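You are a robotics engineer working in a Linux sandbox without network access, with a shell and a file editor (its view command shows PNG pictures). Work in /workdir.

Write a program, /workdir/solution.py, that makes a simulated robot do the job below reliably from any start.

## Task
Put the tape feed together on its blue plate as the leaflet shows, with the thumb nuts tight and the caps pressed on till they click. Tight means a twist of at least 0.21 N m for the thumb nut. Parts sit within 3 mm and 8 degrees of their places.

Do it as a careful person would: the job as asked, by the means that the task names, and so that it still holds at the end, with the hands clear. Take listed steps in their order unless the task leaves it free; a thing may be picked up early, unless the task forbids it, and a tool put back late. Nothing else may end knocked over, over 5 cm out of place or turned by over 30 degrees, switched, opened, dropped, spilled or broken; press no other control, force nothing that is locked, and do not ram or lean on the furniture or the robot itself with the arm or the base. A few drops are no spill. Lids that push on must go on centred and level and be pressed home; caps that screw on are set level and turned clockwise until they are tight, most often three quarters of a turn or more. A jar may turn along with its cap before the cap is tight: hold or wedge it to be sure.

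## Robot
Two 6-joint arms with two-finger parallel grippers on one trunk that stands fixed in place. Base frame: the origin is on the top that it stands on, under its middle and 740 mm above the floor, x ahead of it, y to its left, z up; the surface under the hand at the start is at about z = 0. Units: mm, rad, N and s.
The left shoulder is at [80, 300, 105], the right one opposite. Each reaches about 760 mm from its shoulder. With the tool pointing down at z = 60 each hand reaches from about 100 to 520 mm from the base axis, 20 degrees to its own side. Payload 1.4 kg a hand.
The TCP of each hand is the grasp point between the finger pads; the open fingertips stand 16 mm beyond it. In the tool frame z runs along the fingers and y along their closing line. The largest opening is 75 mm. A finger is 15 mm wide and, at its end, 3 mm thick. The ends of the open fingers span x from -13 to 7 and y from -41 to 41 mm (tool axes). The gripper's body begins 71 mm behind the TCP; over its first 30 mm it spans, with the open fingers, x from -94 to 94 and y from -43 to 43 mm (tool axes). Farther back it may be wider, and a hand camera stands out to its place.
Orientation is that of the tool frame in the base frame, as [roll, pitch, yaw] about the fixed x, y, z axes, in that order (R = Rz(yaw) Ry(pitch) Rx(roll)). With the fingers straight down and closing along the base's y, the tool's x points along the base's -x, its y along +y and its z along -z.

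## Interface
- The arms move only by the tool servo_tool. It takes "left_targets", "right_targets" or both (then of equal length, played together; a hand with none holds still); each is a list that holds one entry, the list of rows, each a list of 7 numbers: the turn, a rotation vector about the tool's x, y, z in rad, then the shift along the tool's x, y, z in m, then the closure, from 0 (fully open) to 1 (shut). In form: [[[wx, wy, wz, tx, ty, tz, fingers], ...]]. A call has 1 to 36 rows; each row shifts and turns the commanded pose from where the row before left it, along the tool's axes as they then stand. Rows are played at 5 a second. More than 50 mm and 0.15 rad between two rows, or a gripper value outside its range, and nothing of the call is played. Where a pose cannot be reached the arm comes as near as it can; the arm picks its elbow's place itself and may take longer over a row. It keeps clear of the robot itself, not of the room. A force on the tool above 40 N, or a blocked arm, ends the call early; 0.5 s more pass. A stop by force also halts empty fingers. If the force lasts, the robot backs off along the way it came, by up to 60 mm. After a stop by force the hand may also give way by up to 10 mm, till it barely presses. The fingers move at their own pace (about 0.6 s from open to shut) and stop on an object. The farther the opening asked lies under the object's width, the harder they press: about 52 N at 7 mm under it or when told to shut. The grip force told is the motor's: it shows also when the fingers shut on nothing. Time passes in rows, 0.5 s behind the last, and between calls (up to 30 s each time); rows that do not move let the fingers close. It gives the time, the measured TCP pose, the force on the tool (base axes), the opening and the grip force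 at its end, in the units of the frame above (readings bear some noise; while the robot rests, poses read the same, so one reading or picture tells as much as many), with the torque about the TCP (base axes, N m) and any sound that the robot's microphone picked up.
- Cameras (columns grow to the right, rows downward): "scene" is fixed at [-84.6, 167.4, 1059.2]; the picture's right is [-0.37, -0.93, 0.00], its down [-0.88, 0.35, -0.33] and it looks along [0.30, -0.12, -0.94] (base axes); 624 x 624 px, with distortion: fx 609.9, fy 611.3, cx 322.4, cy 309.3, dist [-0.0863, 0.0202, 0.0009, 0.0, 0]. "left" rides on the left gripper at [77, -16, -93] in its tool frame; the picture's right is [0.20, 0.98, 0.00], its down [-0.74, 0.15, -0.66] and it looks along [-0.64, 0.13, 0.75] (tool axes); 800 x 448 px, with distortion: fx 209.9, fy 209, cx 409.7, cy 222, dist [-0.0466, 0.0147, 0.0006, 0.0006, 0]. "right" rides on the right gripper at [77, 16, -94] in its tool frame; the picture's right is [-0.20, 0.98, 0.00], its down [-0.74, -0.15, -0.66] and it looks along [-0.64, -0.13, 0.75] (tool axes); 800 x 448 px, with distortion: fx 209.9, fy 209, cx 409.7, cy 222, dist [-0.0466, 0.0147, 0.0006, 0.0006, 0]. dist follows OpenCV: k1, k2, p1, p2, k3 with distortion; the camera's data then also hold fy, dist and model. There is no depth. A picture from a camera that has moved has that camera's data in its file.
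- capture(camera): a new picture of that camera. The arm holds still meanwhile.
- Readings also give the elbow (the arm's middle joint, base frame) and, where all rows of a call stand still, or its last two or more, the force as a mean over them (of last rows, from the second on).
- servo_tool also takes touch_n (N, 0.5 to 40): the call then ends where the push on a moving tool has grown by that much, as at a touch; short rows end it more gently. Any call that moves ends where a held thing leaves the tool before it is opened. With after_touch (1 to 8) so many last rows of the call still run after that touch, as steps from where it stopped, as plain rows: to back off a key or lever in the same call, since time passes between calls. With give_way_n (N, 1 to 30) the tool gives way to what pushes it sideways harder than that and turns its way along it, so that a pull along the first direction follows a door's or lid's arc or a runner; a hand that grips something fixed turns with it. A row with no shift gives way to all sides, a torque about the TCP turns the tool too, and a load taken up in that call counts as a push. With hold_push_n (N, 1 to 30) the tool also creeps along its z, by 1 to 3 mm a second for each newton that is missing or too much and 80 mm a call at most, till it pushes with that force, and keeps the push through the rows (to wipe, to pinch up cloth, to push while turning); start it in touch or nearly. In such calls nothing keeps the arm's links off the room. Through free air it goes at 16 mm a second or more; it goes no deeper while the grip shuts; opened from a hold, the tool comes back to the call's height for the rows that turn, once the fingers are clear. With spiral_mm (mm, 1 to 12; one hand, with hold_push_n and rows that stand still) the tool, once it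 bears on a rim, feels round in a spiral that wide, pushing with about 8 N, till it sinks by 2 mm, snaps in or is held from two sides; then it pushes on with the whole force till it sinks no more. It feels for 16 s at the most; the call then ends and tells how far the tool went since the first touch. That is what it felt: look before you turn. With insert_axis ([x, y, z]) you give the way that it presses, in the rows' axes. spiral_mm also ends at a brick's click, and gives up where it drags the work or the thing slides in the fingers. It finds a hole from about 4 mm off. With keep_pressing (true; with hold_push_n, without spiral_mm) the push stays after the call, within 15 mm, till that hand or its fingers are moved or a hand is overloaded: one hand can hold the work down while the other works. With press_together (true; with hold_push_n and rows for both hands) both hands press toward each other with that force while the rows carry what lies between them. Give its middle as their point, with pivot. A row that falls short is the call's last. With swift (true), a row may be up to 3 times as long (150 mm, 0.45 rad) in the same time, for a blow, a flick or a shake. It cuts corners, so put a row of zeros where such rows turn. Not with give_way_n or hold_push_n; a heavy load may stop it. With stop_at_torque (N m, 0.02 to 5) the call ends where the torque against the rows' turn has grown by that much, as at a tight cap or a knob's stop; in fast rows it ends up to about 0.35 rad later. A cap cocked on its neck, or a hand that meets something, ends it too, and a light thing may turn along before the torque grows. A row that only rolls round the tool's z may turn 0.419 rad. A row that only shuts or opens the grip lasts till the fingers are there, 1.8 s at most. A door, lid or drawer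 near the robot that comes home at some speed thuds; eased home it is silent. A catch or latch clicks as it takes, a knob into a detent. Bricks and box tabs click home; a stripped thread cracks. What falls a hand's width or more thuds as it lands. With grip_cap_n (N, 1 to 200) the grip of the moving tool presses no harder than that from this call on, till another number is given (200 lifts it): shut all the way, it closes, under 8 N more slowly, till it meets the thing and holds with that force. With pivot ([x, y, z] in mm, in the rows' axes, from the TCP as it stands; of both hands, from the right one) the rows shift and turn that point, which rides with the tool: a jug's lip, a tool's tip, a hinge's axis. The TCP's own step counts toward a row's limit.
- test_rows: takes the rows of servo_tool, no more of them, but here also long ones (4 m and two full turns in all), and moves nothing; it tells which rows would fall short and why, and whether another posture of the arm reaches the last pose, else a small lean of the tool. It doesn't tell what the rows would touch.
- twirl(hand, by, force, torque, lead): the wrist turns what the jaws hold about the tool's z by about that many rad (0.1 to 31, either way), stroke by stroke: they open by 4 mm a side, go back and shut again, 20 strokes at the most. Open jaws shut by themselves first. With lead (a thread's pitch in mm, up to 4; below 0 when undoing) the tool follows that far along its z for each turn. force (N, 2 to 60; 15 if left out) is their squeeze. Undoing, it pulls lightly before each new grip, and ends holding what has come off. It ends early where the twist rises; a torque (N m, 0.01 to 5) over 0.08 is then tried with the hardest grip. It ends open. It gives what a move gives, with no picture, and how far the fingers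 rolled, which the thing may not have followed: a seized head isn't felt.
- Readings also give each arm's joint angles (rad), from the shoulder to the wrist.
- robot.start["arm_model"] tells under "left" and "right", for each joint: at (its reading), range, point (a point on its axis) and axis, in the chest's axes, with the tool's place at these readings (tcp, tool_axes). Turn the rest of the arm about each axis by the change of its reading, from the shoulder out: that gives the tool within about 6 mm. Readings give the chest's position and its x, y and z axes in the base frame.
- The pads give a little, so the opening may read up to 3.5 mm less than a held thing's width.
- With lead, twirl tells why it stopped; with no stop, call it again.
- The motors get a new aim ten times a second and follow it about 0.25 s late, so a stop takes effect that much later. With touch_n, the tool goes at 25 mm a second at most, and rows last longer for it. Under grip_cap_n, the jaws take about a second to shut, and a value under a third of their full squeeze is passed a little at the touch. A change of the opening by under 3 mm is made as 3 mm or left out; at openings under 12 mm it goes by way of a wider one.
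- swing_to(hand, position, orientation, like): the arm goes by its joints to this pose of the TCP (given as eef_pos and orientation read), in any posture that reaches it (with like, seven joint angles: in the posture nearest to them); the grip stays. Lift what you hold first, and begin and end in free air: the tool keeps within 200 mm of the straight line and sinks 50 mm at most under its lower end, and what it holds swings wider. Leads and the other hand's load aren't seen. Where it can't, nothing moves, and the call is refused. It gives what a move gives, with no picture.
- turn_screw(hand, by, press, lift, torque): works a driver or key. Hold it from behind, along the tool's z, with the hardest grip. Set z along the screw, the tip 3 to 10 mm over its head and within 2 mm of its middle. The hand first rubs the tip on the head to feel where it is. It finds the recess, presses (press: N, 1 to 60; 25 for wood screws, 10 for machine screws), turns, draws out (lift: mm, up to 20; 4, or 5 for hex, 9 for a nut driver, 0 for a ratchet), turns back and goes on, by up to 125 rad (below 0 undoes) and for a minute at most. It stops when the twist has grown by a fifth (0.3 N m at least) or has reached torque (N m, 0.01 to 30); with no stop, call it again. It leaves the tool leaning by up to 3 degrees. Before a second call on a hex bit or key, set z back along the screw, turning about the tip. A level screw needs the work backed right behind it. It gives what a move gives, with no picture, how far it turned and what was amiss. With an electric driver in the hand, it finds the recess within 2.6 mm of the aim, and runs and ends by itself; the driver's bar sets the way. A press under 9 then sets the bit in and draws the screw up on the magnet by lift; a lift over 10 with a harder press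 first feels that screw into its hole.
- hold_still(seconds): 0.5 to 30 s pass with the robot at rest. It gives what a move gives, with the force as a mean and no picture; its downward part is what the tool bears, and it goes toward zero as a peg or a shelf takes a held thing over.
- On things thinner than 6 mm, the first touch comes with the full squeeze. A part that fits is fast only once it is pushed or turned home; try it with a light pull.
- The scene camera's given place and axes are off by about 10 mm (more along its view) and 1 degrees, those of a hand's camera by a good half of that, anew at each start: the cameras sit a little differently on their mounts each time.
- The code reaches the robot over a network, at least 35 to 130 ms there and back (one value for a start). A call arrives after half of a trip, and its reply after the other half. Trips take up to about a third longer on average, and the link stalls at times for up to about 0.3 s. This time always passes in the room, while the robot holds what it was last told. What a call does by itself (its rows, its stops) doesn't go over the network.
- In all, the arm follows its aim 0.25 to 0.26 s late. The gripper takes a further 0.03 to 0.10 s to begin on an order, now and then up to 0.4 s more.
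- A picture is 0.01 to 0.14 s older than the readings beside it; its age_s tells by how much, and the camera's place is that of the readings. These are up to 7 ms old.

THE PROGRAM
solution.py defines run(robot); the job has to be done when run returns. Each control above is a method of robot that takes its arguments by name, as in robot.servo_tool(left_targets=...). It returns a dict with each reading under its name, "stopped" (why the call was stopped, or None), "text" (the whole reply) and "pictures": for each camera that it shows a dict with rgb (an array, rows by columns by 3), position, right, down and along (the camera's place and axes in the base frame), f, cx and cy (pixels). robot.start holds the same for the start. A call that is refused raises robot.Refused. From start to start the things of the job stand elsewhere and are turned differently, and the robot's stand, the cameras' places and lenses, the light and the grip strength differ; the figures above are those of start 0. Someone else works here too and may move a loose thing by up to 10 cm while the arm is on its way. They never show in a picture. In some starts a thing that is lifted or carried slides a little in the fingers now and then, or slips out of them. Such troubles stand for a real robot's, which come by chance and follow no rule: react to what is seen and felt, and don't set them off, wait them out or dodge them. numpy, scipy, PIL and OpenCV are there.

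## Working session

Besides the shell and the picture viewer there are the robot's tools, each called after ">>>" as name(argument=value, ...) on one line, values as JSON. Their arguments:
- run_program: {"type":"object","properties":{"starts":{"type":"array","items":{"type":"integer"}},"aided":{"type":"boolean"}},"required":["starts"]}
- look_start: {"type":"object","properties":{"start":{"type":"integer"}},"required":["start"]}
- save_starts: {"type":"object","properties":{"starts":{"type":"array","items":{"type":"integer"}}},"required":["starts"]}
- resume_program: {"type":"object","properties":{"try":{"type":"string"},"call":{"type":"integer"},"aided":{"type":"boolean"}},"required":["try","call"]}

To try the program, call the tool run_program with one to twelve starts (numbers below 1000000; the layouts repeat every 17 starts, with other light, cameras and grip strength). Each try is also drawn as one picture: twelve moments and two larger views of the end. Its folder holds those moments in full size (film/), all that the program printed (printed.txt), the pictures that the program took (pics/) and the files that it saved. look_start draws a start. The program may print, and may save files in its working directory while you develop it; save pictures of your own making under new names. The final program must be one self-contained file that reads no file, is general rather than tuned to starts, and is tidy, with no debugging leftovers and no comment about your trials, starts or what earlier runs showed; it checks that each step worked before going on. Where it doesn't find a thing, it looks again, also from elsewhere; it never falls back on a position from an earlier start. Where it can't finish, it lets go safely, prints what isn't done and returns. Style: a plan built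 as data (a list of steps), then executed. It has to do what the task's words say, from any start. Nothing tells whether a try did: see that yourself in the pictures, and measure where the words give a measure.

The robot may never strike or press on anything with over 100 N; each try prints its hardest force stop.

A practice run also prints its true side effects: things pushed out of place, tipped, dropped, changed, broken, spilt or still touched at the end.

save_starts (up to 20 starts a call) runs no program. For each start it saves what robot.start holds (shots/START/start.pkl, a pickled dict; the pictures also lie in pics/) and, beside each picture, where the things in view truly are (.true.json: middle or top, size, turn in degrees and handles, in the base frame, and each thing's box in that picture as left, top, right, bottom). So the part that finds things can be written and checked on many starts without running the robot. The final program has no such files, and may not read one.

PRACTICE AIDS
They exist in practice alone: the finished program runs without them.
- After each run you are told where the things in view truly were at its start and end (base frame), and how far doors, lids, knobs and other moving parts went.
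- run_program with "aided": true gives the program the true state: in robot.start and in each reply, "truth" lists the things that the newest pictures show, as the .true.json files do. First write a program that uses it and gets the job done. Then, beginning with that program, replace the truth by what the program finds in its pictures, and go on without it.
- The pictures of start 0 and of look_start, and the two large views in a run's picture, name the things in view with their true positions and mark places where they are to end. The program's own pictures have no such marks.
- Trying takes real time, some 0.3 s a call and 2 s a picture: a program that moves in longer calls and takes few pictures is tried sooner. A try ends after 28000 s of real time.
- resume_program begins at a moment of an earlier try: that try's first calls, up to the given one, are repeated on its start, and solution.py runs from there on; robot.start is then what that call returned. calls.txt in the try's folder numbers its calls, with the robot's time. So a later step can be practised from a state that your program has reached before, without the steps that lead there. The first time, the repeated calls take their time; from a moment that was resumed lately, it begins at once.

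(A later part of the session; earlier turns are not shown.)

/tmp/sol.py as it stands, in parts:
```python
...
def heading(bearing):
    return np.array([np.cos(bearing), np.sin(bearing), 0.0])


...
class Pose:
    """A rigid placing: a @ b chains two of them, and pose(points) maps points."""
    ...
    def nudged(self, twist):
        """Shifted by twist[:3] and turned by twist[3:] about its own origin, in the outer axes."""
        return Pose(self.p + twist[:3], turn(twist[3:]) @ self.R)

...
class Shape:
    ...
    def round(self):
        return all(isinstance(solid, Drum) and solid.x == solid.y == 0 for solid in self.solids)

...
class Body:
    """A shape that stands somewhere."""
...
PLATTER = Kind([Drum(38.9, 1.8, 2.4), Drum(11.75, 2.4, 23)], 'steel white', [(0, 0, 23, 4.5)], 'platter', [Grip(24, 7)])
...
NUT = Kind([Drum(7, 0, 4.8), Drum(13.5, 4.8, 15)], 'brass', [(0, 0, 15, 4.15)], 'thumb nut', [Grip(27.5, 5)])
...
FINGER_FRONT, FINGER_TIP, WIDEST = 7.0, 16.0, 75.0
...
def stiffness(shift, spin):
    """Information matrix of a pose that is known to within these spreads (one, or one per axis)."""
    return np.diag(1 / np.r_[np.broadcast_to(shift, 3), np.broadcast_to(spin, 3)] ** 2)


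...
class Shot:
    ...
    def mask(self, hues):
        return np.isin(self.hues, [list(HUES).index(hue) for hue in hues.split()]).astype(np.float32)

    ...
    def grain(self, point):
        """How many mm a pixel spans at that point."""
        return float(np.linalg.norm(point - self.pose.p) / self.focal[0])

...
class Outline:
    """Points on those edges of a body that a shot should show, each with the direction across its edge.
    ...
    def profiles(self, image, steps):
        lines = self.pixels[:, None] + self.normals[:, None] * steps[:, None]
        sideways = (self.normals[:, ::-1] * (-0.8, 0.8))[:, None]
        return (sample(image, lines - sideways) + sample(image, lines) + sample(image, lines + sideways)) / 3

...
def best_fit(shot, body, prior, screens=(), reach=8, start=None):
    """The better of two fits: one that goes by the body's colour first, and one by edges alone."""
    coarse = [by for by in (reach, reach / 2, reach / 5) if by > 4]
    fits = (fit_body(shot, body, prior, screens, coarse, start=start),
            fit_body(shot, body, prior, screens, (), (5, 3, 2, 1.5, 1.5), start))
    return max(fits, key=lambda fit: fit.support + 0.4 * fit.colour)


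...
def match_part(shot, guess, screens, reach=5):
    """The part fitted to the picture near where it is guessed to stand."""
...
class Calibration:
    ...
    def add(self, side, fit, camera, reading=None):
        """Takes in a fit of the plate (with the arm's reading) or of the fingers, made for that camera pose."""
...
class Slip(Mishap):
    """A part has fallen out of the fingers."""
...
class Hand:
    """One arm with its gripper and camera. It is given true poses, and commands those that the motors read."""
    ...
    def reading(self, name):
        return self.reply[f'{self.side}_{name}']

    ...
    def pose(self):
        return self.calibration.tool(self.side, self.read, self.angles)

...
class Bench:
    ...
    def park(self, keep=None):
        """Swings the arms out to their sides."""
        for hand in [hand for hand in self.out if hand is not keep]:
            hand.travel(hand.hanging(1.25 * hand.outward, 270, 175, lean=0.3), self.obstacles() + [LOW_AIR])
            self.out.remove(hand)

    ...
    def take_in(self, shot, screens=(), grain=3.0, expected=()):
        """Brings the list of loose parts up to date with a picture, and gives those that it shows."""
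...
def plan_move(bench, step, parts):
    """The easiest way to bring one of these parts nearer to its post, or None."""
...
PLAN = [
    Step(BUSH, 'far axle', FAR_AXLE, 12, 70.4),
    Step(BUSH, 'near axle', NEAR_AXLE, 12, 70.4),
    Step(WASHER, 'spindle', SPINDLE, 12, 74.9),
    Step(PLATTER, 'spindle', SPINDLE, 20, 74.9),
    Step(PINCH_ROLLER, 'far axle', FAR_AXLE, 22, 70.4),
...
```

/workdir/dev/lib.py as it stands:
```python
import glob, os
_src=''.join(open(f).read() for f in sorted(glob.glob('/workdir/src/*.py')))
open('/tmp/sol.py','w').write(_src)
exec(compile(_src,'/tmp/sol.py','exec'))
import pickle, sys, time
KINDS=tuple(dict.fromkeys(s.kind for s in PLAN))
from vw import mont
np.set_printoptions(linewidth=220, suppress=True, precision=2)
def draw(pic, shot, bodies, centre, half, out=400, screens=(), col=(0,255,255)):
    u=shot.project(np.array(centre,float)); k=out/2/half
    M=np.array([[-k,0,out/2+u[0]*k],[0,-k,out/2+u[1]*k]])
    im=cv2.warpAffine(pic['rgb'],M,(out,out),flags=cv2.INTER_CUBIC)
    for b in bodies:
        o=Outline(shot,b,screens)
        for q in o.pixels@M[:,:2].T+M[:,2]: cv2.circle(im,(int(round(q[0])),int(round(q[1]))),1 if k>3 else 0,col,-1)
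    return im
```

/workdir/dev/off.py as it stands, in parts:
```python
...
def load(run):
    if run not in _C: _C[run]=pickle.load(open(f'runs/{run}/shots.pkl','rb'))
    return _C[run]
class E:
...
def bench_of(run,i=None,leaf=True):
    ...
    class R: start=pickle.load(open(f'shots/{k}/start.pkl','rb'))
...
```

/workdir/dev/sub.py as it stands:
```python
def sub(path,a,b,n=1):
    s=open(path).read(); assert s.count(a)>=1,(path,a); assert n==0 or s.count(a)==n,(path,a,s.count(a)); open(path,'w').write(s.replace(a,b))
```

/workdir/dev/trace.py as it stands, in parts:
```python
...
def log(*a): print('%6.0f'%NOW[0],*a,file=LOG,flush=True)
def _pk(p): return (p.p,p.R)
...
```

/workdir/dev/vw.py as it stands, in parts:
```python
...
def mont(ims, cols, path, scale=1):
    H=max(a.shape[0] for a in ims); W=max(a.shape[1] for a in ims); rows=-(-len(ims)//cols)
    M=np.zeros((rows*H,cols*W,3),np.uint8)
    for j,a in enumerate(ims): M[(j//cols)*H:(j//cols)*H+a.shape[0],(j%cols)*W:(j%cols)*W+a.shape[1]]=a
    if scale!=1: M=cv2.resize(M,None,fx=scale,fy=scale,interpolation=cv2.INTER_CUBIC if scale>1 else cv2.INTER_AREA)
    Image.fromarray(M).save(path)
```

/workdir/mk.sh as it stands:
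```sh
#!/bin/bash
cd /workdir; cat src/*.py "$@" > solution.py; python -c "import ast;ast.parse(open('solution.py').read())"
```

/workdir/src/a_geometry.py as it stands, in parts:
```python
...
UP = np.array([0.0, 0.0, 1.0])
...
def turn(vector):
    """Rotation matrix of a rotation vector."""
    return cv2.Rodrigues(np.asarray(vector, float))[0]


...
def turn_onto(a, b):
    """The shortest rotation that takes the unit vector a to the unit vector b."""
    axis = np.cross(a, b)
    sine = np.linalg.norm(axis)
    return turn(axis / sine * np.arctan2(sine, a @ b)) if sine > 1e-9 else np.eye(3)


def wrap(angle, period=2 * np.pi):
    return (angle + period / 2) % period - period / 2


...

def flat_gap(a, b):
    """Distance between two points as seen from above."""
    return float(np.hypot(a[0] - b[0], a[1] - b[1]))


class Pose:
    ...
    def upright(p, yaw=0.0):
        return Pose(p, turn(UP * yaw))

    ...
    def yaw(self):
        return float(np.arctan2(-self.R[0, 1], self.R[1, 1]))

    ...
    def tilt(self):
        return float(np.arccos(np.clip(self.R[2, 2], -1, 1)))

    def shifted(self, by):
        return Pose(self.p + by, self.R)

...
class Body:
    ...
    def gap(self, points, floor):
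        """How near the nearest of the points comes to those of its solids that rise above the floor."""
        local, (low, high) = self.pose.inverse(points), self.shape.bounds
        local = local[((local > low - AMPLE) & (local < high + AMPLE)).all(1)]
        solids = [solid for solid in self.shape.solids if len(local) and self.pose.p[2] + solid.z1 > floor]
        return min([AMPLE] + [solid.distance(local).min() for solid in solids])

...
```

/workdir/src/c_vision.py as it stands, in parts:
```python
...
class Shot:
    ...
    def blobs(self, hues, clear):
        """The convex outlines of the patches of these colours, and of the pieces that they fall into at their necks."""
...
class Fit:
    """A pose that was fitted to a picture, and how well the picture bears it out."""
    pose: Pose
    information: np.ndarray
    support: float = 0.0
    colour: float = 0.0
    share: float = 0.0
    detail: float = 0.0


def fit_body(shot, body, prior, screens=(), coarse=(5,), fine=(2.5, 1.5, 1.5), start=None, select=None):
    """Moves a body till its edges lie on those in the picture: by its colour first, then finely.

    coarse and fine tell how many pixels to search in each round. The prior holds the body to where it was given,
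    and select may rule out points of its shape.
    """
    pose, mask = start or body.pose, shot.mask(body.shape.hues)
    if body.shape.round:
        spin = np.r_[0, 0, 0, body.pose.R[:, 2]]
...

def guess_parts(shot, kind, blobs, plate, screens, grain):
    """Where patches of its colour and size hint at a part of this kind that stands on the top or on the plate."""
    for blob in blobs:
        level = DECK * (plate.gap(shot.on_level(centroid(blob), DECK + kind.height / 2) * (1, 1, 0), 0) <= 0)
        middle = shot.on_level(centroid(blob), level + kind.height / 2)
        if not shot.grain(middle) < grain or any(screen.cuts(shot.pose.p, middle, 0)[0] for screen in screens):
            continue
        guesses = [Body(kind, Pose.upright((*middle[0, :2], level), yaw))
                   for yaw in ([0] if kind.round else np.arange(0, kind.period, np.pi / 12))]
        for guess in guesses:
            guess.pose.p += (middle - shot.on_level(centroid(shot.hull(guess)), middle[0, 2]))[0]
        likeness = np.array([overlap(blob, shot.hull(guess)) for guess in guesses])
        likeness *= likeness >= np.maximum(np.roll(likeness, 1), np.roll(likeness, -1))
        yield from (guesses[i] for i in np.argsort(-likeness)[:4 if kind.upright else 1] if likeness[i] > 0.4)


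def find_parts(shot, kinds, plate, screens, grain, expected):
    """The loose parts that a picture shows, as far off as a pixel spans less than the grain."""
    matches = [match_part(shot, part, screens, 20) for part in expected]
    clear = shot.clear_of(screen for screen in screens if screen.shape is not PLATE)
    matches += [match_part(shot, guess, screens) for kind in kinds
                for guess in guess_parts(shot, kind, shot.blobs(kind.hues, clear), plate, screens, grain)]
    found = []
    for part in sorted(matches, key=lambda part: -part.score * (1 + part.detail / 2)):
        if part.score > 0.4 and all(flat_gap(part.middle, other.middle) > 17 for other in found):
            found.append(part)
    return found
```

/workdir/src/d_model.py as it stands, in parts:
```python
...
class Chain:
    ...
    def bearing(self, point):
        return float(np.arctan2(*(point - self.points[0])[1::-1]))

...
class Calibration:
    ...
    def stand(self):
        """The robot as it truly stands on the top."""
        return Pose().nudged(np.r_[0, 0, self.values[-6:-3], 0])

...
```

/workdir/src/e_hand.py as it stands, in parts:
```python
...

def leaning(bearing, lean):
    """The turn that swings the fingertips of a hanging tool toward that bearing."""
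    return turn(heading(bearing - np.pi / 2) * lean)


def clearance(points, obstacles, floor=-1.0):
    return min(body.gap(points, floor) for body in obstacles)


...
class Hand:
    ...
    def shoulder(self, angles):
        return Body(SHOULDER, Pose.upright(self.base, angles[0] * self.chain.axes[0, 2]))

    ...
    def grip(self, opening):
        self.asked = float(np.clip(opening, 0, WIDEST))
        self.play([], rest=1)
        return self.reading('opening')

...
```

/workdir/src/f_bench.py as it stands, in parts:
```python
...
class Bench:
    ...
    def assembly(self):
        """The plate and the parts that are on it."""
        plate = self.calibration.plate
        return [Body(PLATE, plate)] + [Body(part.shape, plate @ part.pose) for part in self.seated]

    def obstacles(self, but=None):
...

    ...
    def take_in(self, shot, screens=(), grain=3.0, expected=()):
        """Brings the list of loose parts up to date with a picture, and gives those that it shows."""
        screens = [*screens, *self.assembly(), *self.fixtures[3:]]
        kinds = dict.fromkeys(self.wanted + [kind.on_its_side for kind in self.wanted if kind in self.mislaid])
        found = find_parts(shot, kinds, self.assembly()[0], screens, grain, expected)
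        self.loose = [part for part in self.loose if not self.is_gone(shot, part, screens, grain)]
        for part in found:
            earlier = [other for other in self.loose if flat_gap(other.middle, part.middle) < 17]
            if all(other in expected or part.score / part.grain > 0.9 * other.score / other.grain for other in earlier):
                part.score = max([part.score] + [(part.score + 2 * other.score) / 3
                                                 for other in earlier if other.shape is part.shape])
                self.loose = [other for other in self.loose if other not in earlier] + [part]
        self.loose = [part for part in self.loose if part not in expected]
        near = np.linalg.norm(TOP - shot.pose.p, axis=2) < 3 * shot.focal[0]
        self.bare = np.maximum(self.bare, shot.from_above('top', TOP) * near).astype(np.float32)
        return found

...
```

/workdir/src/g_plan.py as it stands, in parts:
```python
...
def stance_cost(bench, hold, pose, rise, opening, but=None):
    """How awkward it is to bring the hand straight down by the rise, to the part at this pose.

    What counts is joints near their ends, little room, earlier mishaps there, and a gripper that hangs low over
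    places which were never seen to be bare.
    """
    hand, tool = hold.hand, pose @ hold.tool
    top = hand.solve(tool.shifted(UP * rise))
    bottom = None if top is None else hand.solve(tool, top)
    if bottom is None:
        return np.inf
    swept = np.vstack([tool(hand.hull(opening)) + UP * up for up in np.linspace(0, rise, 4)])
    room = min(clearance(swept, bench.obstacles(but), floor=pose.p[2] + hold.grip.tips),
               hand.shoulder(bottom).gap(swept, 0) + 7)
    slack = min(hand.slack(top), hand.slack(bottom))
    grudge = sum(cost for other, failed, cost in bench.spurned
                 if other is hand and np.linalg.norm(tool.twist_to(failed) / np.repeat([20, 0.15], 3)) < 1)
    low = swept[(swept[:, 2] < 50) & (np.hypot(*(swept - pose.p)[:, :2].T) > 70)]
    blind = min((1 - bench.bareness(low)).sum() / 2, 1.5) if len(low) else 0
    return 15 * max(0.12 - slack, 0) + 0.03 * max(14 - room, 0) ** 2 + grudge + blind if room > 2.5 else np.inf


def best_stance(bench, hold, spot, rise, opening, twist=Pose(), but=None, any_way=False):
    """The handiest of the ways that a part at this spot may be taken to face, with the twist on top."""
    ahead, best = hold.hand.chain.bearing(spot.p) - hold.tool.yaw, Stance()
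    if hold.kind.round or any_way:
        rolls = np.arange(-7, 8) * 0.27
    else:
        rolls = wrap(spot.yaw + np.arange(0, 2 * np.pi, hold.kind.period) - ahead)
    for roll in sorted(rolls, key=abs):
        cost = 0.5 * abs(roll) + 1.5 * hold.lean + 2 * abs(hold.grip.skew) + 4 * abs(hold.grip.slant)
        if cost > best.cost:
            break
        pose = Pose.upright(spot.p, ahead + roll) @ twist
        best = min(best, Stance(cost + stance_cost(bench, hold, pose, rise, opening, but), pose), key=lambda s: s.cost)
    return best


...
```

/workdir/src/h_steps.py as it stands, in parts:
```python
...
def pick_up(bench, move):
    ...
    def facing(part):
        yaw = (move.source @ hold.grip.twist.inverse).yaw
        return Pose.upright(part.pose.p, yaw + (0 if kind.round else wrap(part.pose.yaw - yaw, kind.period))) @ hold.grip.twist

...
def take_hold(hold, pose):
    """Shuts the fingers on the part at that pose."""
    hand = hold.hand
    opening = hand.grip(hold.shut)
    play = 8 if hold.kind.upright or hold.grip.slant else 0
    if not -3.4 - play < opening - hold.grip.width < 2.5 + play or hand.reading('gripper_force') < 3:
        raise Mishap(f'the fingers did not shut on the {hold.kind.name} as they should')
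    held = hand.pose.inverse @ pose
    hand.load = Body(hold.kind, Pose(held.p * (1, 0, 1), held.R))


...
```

```bash
cd /workdir && cat > dev/t47.py <<'E'
import sys; sys.path.insert(0,'dev')
from off import *
def rate(shot,kind,fit,screens):
    outline = Outline(shot, Body(kind, fit.pose), screens) if fit.share > 0.4 else None
    if outline is None or not outline.rim.any(): return 0
    alone = outline.profiles(shot.mask('top blue'), np.array([3.0]))[outline.rim].mean()
    return fit.support * fit.colour * min(1, alone / 0.6) * min(1, fit.share / 0.85)
ims=[]
for run,i,kind,xy in [('036_start114',127,NUT,(227,-35)),('036_start114',144,NUT,(230,-29)),('036_start114',146,NUT,(226,-33)),('036_start114',145,NUT,(226,-33)),('036_start114',133,NUT,(226,-33)),('029_start26',75,PLATTER,(270,46)),('029_start26',76,PLATTER,(270,46)),('029_start26',72,PLATTER,(270,46))]:
    e=E(run,i); screens=[e.fingers]+e.assembly
    g=match_part(e.shot,Body(kind,Pose((*xy,0))),screens,20)
    print(run,i,'upright',g.pose.p,'%.2f'%g.score,'grain %.2f'%e.shot.grain(g.pose.p))
    res=[]
    for b in [None,0,1.57,3.14,-1.57]:
        st=g.pose if b is None else g.pose.nudged(np.r_[0,0,3,heading(b)*0.3])
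        t=time.time()
        f=best_fit(e.shot,Body(kind,st),stiffness([15,15,5],[0.2,0.2,0.2]),screens,8)
        s=rate(e.shot,kind,f,screens); res.append((s,f))
        print('   ',b,f.pose.p,f.pose.R[:,2],'score %.2f sup %.2f det %.2f low %.1f'%(s,f.support,f.detail,f.pose(kind.points)[:,2].min()),'%.2fs'%(time.time()-t))
    f=max(res,key=lambda r:r[0]*(1+r[1].detail/2))[1]
    ims.append(draw(e.pic,e.shot,[Body(kind,f.pose)],f.pose.p,45 if kind is NUT else 80))
mont(ims,4,'v/a.png')
E
python dev/t47.py
```

```text
036_start114 127 upright [226.91 -34.66   0.42] 0.57 grain 0.90
    None [227.7  -37.77   1.78] [-0.14  0.39  0.91] score 0.84 sup 0.88 det 0.10 low -1.1 0.05s
    0 [226.45 -33.22   1.94] [-0.   -0.08  1.  ] score 0.60 sup 0.61 det 0.06 low 1.4 0.05s
    1.57 [227.48 -38.07   0.67] [-0.08  0.35  0.93] score 0.77 sup 0.87 det 0.07 low -1.8 0.05s
    3.14 [227.53 -37.3    3.33] [-0.18  0.41  0.89] score 0.91 sup 0.95 det 0.21 low 0.2 0.05s
    -1.57 [228.5  -36.48   4.  ] [-0.28  0.37  0.89] score 0.88 sup 0.96 det 0.19 low 0.9 0.05s
036_start114 144 upright [229.58 -28.97  -0.37] 0.41 grain 0.93
    None [234.96 -26.88   0.1 ] [-0.51 -0.17  0.84] score 0.63 sup 0.99 det 0.21 low -3.5 0.05s
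    0 [234.88 -26.56   0.37] [-0.51 -0.21  0.83] score 0.58 sup 1.00 det 0.21 low -3.4 0.05s
    1.57 [230.14 -27.85  -0.47] [-0.03 -0.1   0.99] score 0.39 sup 0.59 det 0.05 low -1.2 0.06s
    3.14 [229.79 -31.27   3.34] [-0.41  0.09  0.91] score 0.78 sup 0.80 det 0.23 low 0.5 0.05s
    -1.57 [234.23 -27.14   1.46] [-0.54 -0.16  0.83] score 0.63 sup 0.98 det 0.21 low -2.3 0.05s
036_start114 146 upright [225.87 -33.07  -0.44] 0.44 grain 0.94
    None [230.29 -32.92   4.12] [-0.39  0.16  0.91] score 0.89 sup 0.89 det 0.31 low 1.2 0.05s
    0 [229.92 -32.41   4.35] [-0.37  0.14  0.92] score 0.87 sup 0.87 det 0.32 low 1.7 0.05s
    1.57 [224.66 -31.42   5.33] [0.17 0.12 0.98] score 0.54 sup 0.54 det 0.06 low 3.9 0.05s
    3.14 [229.98 -32.96   3.75] [-0.37  0.15  0.91] score 0.86 sup 0.86 det 0.31 low 1.0 0.05s
    -1.57 [230.47 -32.43   5.04] [-0.41  0.16  0.9 ] score 0.90 sup 0.90 det 0.32 low 2.1 0.05s
036_start114 145 upright [226.23 -28.3   -0.03] 0.63 grain 1.36
    None [231.5  -27.51  -1.26] [-0.41  0.07  0.91] score 0.97 sup 0.97 det 0.35 low -4.1 0.04s
    0 [227.41 -23.19  -0.16] [-0.05 -0.45  0.89] score 0.73 sup 0.73 det 0.07 low -3.3 0.05s
    1.57 [223.58 -27.62   1.87] [ 0.25 -0.16  0.95] score 0.59 sup 0.59 det 0.07 low -0.2 0.05s
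    3.14 [230.67 -28.7    0.01] [-0.4   0.09  0.91] score 0.94 sup 0.94 det 0.34 low -2.7 0.05s
    -1.57 [231.44 -28.07  -0.43] [-0.43  0.07  0.9 ] score 0.95 sup 0.95 det 0.34 low -3.5 0.05s
036_start114 133 upright [224.33 -25.69   0.02] 0.40 grain 1.44
    None [229.17 -25.99  -0.14] [-0.43  0.1   0.9 ] score 0.97 sup 0.97 det 0.34 low -3.1 0.05s
    0 [225.35 -16.93  -2.28] [ 0.05 -0.52  0.86] score 0.63 sup 0.63 det 0.06 low -5.8 0.05s
    1.57 [222.76 -23.25   0.03] [ 0.23 -0.19  0.95] score 0.42 sup 0.42 det 0.06 low -2.1 0.05s
    3.14 [228.76 -28.     1.79] [-0.43  0.11  0.89] score 0.94 sup 0.94 det 0.31 low -1.2 0.05s
    -1.57 [228.91 -27.72   1.66] [-0.44  0.1   0.89] score 0.97 sup 0.97 det 0.32 low -1.4 0.05s
029_start26 75 upright [270.1   46.12   1.77] 0.43 grain 0.79
    None [269.77  47.33   9.08] [-0.19  0.    0.98] score 0.97 sup 0.97 det 0.28 low 3.5 0.07s
    0 [269.77  47.33   9.1 ] [-0.19  0.    0.98] score 0.97 sup 0.97 det 0.28 low 3.5 0.06s
    1.57 [269.78  47.35   9.1 ] [-0.19  0.    0.98] score 0.96 sup 0.96 det 0.27 low 3.6 0.06s
    3.14 [269.77  47.33   9.09] [-0.19  0.    0.98] score 0.97 sup 0.97 det 0.27 low 3.5 0.07s
    -1.57 [269.77  47.33   9.09] [-0.19  0.    0.98] score 0.97 sup 0.97 det 0.28 low 3.5 0.07s
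029_start26 76 upright [271.25  45.08  -1.22] 0.42 grain 0.67
    None [270.73  47.73   8.93] [-0.19  0.01  0.98] score 0.98 sup 0.98 det 0.36 low 3.2 0.07s
    0 [270.72  47.73   8.93] [-0.19  0.01  0.98] score 0.98 sup 0.98 det 0.36 low 3.2 0.07s
    1.57 [270.74  47.74   8.92] [-0.19  0.01  0.98] score 0.99 sup 0.99 det 0.36 low 3.3 0.07s
    3.14 [270.72  47.73   8.93] [-0.19  0.01  0.98] score 0.98 sup 0.98 det 0.36 low 3.2 0.06s
    -1.57 [270.72  47.73   8.93] [-0.19  0.01  0.98] score 0.98 sup 0.98 det 0.36 low 3.2 0.07s
029_start26 72 upright [272.2   40.15  -1.41] 0.38 grain 1.42
    None [270.44  46.14   8.7 ] [-0.19  0.01  0.98] score 0.89 sup 0.89 det 0.22 low 3.1 0.04s
    0 [270.42  46.17   8.73] [-0.19  0.01  0.98] score 0.89 sup 0.89 det 0.22 low 3.1 0.04s
    1.57 [270.41  46.18   8.74] [-0.19  0.01  0.98] score 0.89 sup 0.89 det 0.21 low 3.1 0.05s
    3.14 [270.43  46.15   8.71] [-0.19  0.01  0.98] score 0.89 sup 0.89 det 0.22 low 3.1 0.05s
    -1.57 [270.42  46.18   8.76] [-0.19  0.01  0.98] score 0.89 sup 0.89 det 0.22 low 3.1 0.05s
```

View /workdir/v/a.png

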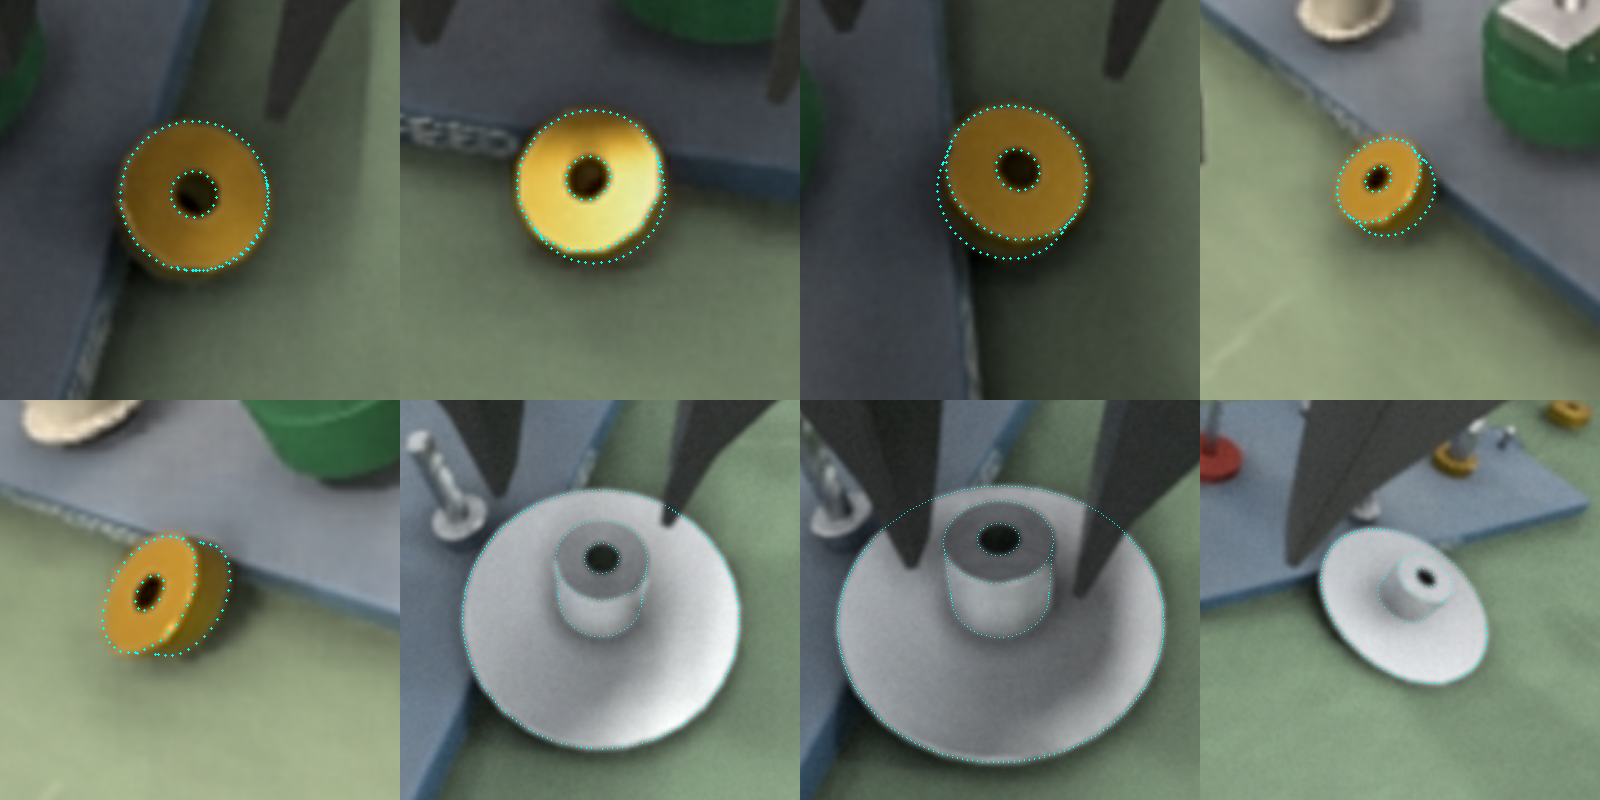

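```bash
cd /workdir && cp -r src old/src_run036 && cat > /tmp/p6.py <<'E'
import sys; sys.path.insert(0,'dev')
from sub import sub
sub('src/a_geometry.py','''    def shifted(self, by):''','''    def facing(self, yaw):
        """With the same origin and z axis, and turned to that yaw."""
        return Pose(self.p, turn_onto(UP, self.R[:, 2]) @ turn(UP * yaw))

    def shifted(self, by):''')
sub('src/c_vision.py','''    detail: float = 0.0


def match_part(shot, guess, screens, reach=5):
    """The part fitted to the picture near where it is guessed to stand."""
    fit = best_fit(shot, guess, stiffness([15, 15, 1.5], [0.004, 0.004, 0.2]), screens, reach)
''','''    detail: float = 0.0

    @property
    def merit(self):
        return self.score * (1 + self.detail / 2)


def match_part(shot, guess, screens, reach=5, height=1.5, tilt=0.004):
    """The part fitted to the picture near where it is guessed to stand, with about this doubt in height and tilt."""
    fit = best_fit(shot, guess, stiffness([15, 15, height], [tilt, tilt, 0.2]), screens, reach)
''')
sub('src/c_vision.py','''def guess_parts(''','''def match_leaning(shot, part, screens):
    """The part as leaning on something, if that suits a picture from close by clearly better."""
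    if not 0.2 < part.score < 0.85 or part.grain > 1.6:
        return part
    poses = (Pose(part.pose.p + 3 * UP, leaning(bearing, 0.3)).facing(part.pose.yaw) for bearing in np.arange(4) * np.pi / 2)
    best = max((match_part(shot, Body(part.shape, pose), screens, 8, 5, 0.2) for pose in poses), key=lambda part: part.merit)
    return best if best.score > max(0.7, part.score + 0.15) else part


def guess_parts(''')
sub('src/c_vision.py','''def find_parts(shot, kinds, plate, screens, grain, expected):
    """The loose parts that a picture shows, as far off as a pixel spans less than the grain."""
''','''def find_parts(shot, kinds, fallen, plate, screens, grain, expected):
    """The loose parts that a picture shows, as far off as a pixel spans less than the grain.

    Kinds that may have fallen are looked for on their sides and leaning, too.
    """
''')
sub('src/c_vision.py','''screens) for kind in kinds
                for guess in guess_parts(shot, kind, shot.blobs(kind.hues, clear), plate, screens, grain)]
    found = []
    for part in sorted(matches, key=lambda part: -part.score * (1 + part.detail / 2)):''','''screens) for kind in kinds + [kind.on_its_side for kind in kinds if kind in fallen]
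                for guess in guess_parts(shot, kind, shot.blobs(kind.hues, clear), plate, screens, grain)]
    matches = [match_leaning(shot, part, screens) if part.shape in fallen else part for part in matches]
    found = []
    for part in sorted(matches, key=lambda part: -part.merit):''')
sub('src/f_bench.py','''        kinds = dict.fromkeys(self.wanted + [kind.on_its_side for kind in self.wanted if kind in self.mislaid])
        found = find_parts(shot, kinds, self.assembly()[0], screens, grain, expected)
''','''        found = find_parts(shot, list(dict.fromkeys(self.wanted)), self.mislaid, self.assembly()[0], screens, grain, expected)
''')
sub('src/e_hand.py','''def leaning(bearing, lean):
    """The turn that swings the fingertips of a hanging tool toward that bearing."""
    return turn(heading(bearing - np.pi / 2) * lean)


''','')
sub('src/a_geometry.py','''def flat_gap(a, b):''','''def leaning(bearing, lean):
    """The turn that swings the lower end of an upright thing toward that bearing."""
    return turn(heading(bearing - np.pi / 2) * lean)


def flat_gap(a, b):''')
sub('src/g_plan.py','''    room = min(clearance(swept, bench.obstacles(but), floor=pose.p[2] + hold.grip.tips),
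               hand.shoulder(bottom).gap(swept, 0) + 7)
''','''    lowest = swept[:, 2].min()
    room = min(clearance(swept, bench.obstacles(but), floor=lowest + 2), hand.shoulder(bottom).gap(swept, 0) + 7)
    if room < 2.5 or lowest < min(pose.p[2], 0) - 1.5:
        return np.inf
''')
sub('src/g_plan.py','''+ grudge + blind if room > 2.5 else np.inf''','''+ grudge + blind''')
sub('src/g_plan.py','''pose = Pose.upright(spot.p, ahead + roll) @ twist''','''pose = spot.facing(ahead + roll) @ twist''')
sub('src/h_steps.py','''return Pose.upright(part.pose.p, yaw + (0 if kind.round else wrap(part.pose.yaw - yaw, kind.period))) @ hold.grip.twist''','''return part.pose.facing(yaw + (0 if kind.round else wrap(part.pose.yaw - yaw, kind.period))) @ hold.grip.twist''')
sub('src/h_steps.py','''hold.kind.upright or hold.grip.slant else 0''','''hold.kind.upright or pose.tilt > 0.1 else 0''')
E
python /tmp/p6.py && cat src/d_model.py | sed -n 60,137p; cat runs/036_start114/calls.txt | awk '$0~/11(4[6-9]|5[0-9]|6[0-5])\./' | cut -c1-120
```

```text
class Calibration:
    """The errors of both arms' joints and camera mounts, and the plate's pose, fitted to all views so far.

    Per arm the unknowns are six joint offsets, the sag of four joints and the twist of the camera's mount.
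    Then come the height and lean of the robot's stand, and the plate's shift and turn.
    """
    ARM = np.r_[0.015, 0.015, 0.02, 0.05, 0.05, 0.05, [0.012] * 4, [5.0] * 3, [0.008] * 3]
    SPREADS = np.r_[ARM, ARM, 3, 0.02, 0.02, 40, 40, 0.08]
    PLAY = stiffness(0.45, 0.0028)

    def __init__(self, start, plate):
        self.chains = {side: Chain(start, side) for side in SIDES}
        self.mounts = {side: read_pose(start, side).inverse @ camera_pose(start['pictures'][side]) for side in SIDES}
        self.first_plate, self.values, self.views = plate, np.zeros(len(self.SPREADS)), []

    def _own(self, side):
        return SIDES.index(side) * len(self.ARM) + np.arange(len(self.ARM))

    @property
    def plate(self):
        x, y, yaw = self.values[-3:]
        return self.first_plate.nudged(np.array([x, y, 0, 0, 0, yaw]))

    @property
    def stand(self):
        """The robot as it truly stands on the top."""
        return Pose().nudged(np.r_[0, 0, self.values[-6:-3], 0])

    def mount(self, side):
        """The camera in the tool frame."""
        return self.mounts[side].nudged(self.values[self._own(side)[10:]])

    def errors(self, side, angles):
        """True less read joint angles."""
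        own, twists = self.values[self._own(side)], self.chains[side].forward(angles)[1]
        return own[:6] - np.r_[0, own[6:10] * twists[2, 1:5] / 300, 0]

    def forward(self, side, angles):
        """The true pose of a tool at these joint readings."""
        return self.stand @ self.chains[side].forward(angles + self.errors(side, angles))[0]

    def tool(self, side, read, angles):
        """The true pose of a tool that is read as given."""
        return self.forward(side, angles) @ self.chains[side].forward(angles)[0].inverse @ read

    def add(self, side, fit, camera, reading=None):
        """Takes in a fit of the plate (with the arm's reading) or of the fingers, made for that camera pose."""
        local = np.kron(np.eye(2), camera.R.T)
        self.views.append((side, camera.inverse @ fit.pose, local @ fit.information @ local.T, reading))
        for _ in range(2):
            total, pull = np.diag(1 / self.SPREADS ** 2), -self.values / self.SPREADS ** 2
            for view in self.views:
                miss, rates, weight = self._compare(*view)
                weight = weight / (1 + miss @ weight @ miss / 25)
                total += rates.T @ weight @ rates
                pull += rates.T @ weight @ miss
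            self.values = self.values + np.linalg.solve(total, pull)

    def _compare(self, side, seen, information, reading):
        """The twist from the expected to the seen camera pose, its rates with the unknowns, and its weight."""
        own, rates = self._own(side), np.zeros((6, len(self.values)))
        tool, target = (self.tool(side, *reading), self.plate) if reading else (Pose(), Pose())
        camera = tool @ self.mount(side)
        rates[:, own[10:]] = np.kron(np.eye(2), tool.R)
        axes, to_target = np.kron(np.eye(2), camera.R), carry(target.p - camera.p)
        weight = to_target.T @ axes @ information @ axes.T @ to_target
        play = stiffness(0.1, 0.001)
        if reading:
            twists = self.chains[side].forward(reading[1])[1]
            rates[:, own[:6]] = carry(camera.p - tool.p) @ twists
            rates[:, own[6:10]] = -rates[:, own[1:5]] * twists[2, 1:5] / 300
            rates[:, -6:-3] = carry(camera.p)[:, 2:5]
            rates[:, -3:] = -carry(camera.p - target.p)[:, [0, 1, 5]]
            play = self.PLAY
        weight = weight - weight @ np.linalg.solve(weight + play, weight)
        return camera.twist_to(target @ seen.inverse), rates, weight


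828 1147.5 s servo_tool
829 1148.5 s servo_tool
830 1149.3 s servo_tool
831 1150.7 s servo_tool
832 1150.8 s capture
833 1153.5 s servo_tool
834 1153.6 s capture
835 1157.8 s servo_tool
836 1157.9 s capture
837 1164.3 s servo_tool
838 1164.4 s capture
839 1165.0 s capture
```

```bash
cd /workdir && ls dev; grep -l "resum" dev/*.py; cat dev/e7.py | head -60
```

```text
ba.py
base.py
cal.pkl
dg.py
e1.py
e2.py
e3.py
e4.py
e5.py
e6.py
e7.py
ef.py
exp.py
fing.pkl
fing2.py
kin.py
layouts.pkl
lib.py
mc.py
off.py
p1.py
p10.py
p2.py
p3.py
p4.py
p5.py
p6.py
p7.py
p8.py
p9.py
parts.py
sub.py
sv.py
t1.py
t10.py
t11.py
t12.py
t13.py
t14.py
t15.py
t16.py
t17.py
t18.py
t19.py
t2.py
t20.py
t21.py
t22.py
t23.py
t24.py
t25.py
t26.py
t27.py
t28.py
t29.py
t3.py
t30.py
t31.py
t32.py
t33.py
t34.py
t35.py
t36.py
t4.py
t40.py
t41.py
t42.py
t43.py
t44.py
t45.py
t46.py
t47.py
t5.py
t6.py
t7.py
t8.py
t9.py
tq.sh
trace.py
vw.py

# experiment: lay parts on their sides, then find and right them
def lay_down(bench,kind):
    part=min(bench.sightings(kind),key=lambda p:abs(p.pose.p[0]-300)); grip=kind.grips[-1]; best=None
    for hold in holds(bench.hands,kind,[grip]):
        if min(abs(hold.lean-0.7),abs(hold.lean-0.57))>0.01: continue
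        R=turn(heading(grip.yaw+np.pi/2)*(1.27 if hold.lean>0.65 else -1.27)); tw=Pose(-UP*(kind.points@R[2]).min(),R)
        take=at_loose_part(bench,hold,part)
        if take.cost==np.inf: continue
        give=min((best_stance(bench,hold,Pose(s),hold.hover,hold.wide,tw,any_way=True) for s in handy_spots(bench,REEL,[hold])[:12]),key=lambda s:s.cost)
        if best is None or take.cost+give.cost<best.cost: best=Move(take.cost+give.cost,part,hold,take.pose,give.pose,False)
    log('lay',_fmt(best)); hold=best.hold; hand=hold.hand
    pick_up(bench,best); pose=best.target
    bench.send(hand, pose.shifted(UP*hold.hover)@hand.load.pose.inverse); hand.settle(pose.shifted(UP*12)@hand.load.pose.inverse,2.5)
    lower(hand,pose,4); let_go(hold,hold.hover); TAG[0]+=':laid'; hand.look(); TAG[0]=TAG[0][:-5]
def _run(robot):
    bench=Bench(robot,[s.kind for s in PLAN]); bench.get_ready()
    for n in (11,12,11):
        step=PLAN[n]; kind=step.kind; TAG[0]=str(n); log('STEP',n,step)
        try:
            lay_down(bench,kind); hidden=bench.sightings(kind); bench.survey(kind)
            SHOTS.append(dict(SHOTS[-1],pic=robot.capture(camera='scene')['pictures']['scene'],cam=_pk(bench.scene_pose),tag='%d:scene'%n,loose=[(b.shape.name,*_pk(b.pose),b.score) for b in bench.loose]))
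            for _ in range(5):
                parts=[p for p in bench.loose if kind in (p.shape,p.shape.upright) and all(flat_gap(p.pose.p,h.pose.p)>20 for h in hidden)]
                log('parts',_fmt(parts))
                if not parts: break
                move=allowed_move(bench,step,parts[:1])
                try:
                    pick_up(bench,move)
                    if move.final:
                        held=move.hold.as_held(); set_down(bench,held,plan_spot(bench,held,held).pose); break
                    set_down(bench,move.hold,move.target)
                except Mishap as m: recover(bench,move.hold,move.source)
        except Exception: log(traceback.format_exc())
    bench.park()
```

```bash
cd /workdir && cat > dev/chaos.py <<'E'

# experiment: let go of parts on the way, to practise the recovery
_call2=Hand.call; DROPPED=set(); RNG=[None]; RATE=0.55
def _chaos_call(self,**a):
    rows=a[self.side+'_targets'][0]; step=TAG[0].split(':')[0]
    if RNG[0] is None: RNG[0]=np.random.default_rng(int(abs(self.reading('eef_pos')[0])*10+abs(self.reading('eef_pos')[1])*1000))
    if self.load and TAG[0].endswith('thread_on') and step not in DROPPED and len(rows)>=3:
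        DROPPED.add(step)
        if RNG[0].random()<RATE:
            k=RNG[0].integers(0,len(rows)-1); rows=[list(r) for r in rows[:k+2]]; self.asked=min(self.reading('opening')+9,WIDEST)
            for r in rows[k:]: r[6]=1-self.asked/WIDEST
            name,self.load=self.load.shape.name,None
            _call2(self,**{self.side+'_targets':[rows]}); self.command=self.read
            log('   DROP',name,'at',self.pose.p,'row',k); raise Slip(f'the {name} slipped out of the fingers')
    return _call2(self,**a)
Hand.call=_chaos_call
_carry_out2=carry_out
def carry_out(bench,step):
    try: _carry_out2(bench,step)
    except Mishap as m:
        print('FAILED',step,m); log('FAILED',step,m); bench.park()
        SHOTS.append(dict(SHOTS[-1],pic=bench.robot.capture(camera='scene')['pictures']['scene'],cam=_pk(bench.scene.pose),tag=TAG[0]+':scene'))
        raise
E
./mk.sh dev/trace.py dev/chaos.py; python - <<'E'
import sys; sys.path.insert(0,'/workdir/dev')
import os; os.chdir('/workdir')
from off import *
b=bench_of('036_start114',127); b.wanted=[NUT]; b.mislaid={NUT}; b.loose=[]
for i in (127,133,144,145,146):
    e=E('036_start114',i); b.loose=[]
    t=time.time(); r=b.take_in(e.shot,[e.fingers],1.5 if i!=133 else 2.2); print(i,[(p.shape.name,p.pose.p,p.pose.R[:,2],round(p.score,2)) for p in r],time.time()-t)
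    m=plan_move(b,PLAN[16],r[:1])
    print('   ',m and (m.cost,m.hold.hand.side,m.hold.lean,m.hold.grip,m.source.yaw,m.final),time.time()-t)
E
```

```text
127 [('thumb nut', array([228.66, -36.45,   4.13]), array([-0.29,  0.37,  0.88]), 0.94)] 0.5213994979858398
    (np.float64(2.127729579832682), 'right', 0.23999999999999977, Grip(width=27.5, tips=5, yaw=0.0, back=0.0, skew=0.0, slant=0.0, spare=24.0), 1.331551462337574, True) 2.5664560794830322
133 [('thumb nut', array([228.93, -27.62,   1.57]), array([-0.44,  0.1 ,  0.89]), 0.97)] 0.4734964370727539
    (np.float64(2.706800553120069), 'left', 0.23999999999999977, Grip(width=27.5, tips=5, yaw=0.0, back=0.0, skew=0.0, slant=0.0, spare=24.0), -0.036912254869672576, True) 2.5057084560394287
144 [('thumb nut', array([230.08, -31.11,   3.18]), array([-0.42,  0.08,  0.91]), 0.8)] 0.53434157371521
    (np.float64(3.7060773722429996), 'left', 0.23999999999999977, Grip(width=27.5, tips=5, yaw=0.0, back=0.0, skew=0.0, slant=0.0, spare=24.0), -0.03242376049627706, True) 2.5891008377075195
145 [('thumb nut', array([231.27, -28.13,  -0.43]), array([-0.42,  0.07,  0.9 ]), 0.95)] 0.4960942268371582
    (np.float64(3.856108834375182), 'left', 0.23999999999999977, Grip(width=27.5, tips=5, yaw=0.0, back=0.0, skew=0.0, slant=0.0, spare=24.0), -0.025198817829233874, True) 6.186281204223633
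146 [('thumb nut', array([230.3 , -32.66,   4.59]), array([-0.4 ,  0.16,  0.9 ]), 0.92)] 0.5136137008666992
    (np.float64(2.274901863527856), 'right', 0.23999999999999977, Grip(width=27.5, tips=5, yaw=0.0, back=0.0, skew=0.0, slant=0.0, spare=24.0), 1.5776639633479161, True) 2.494098424911499
```

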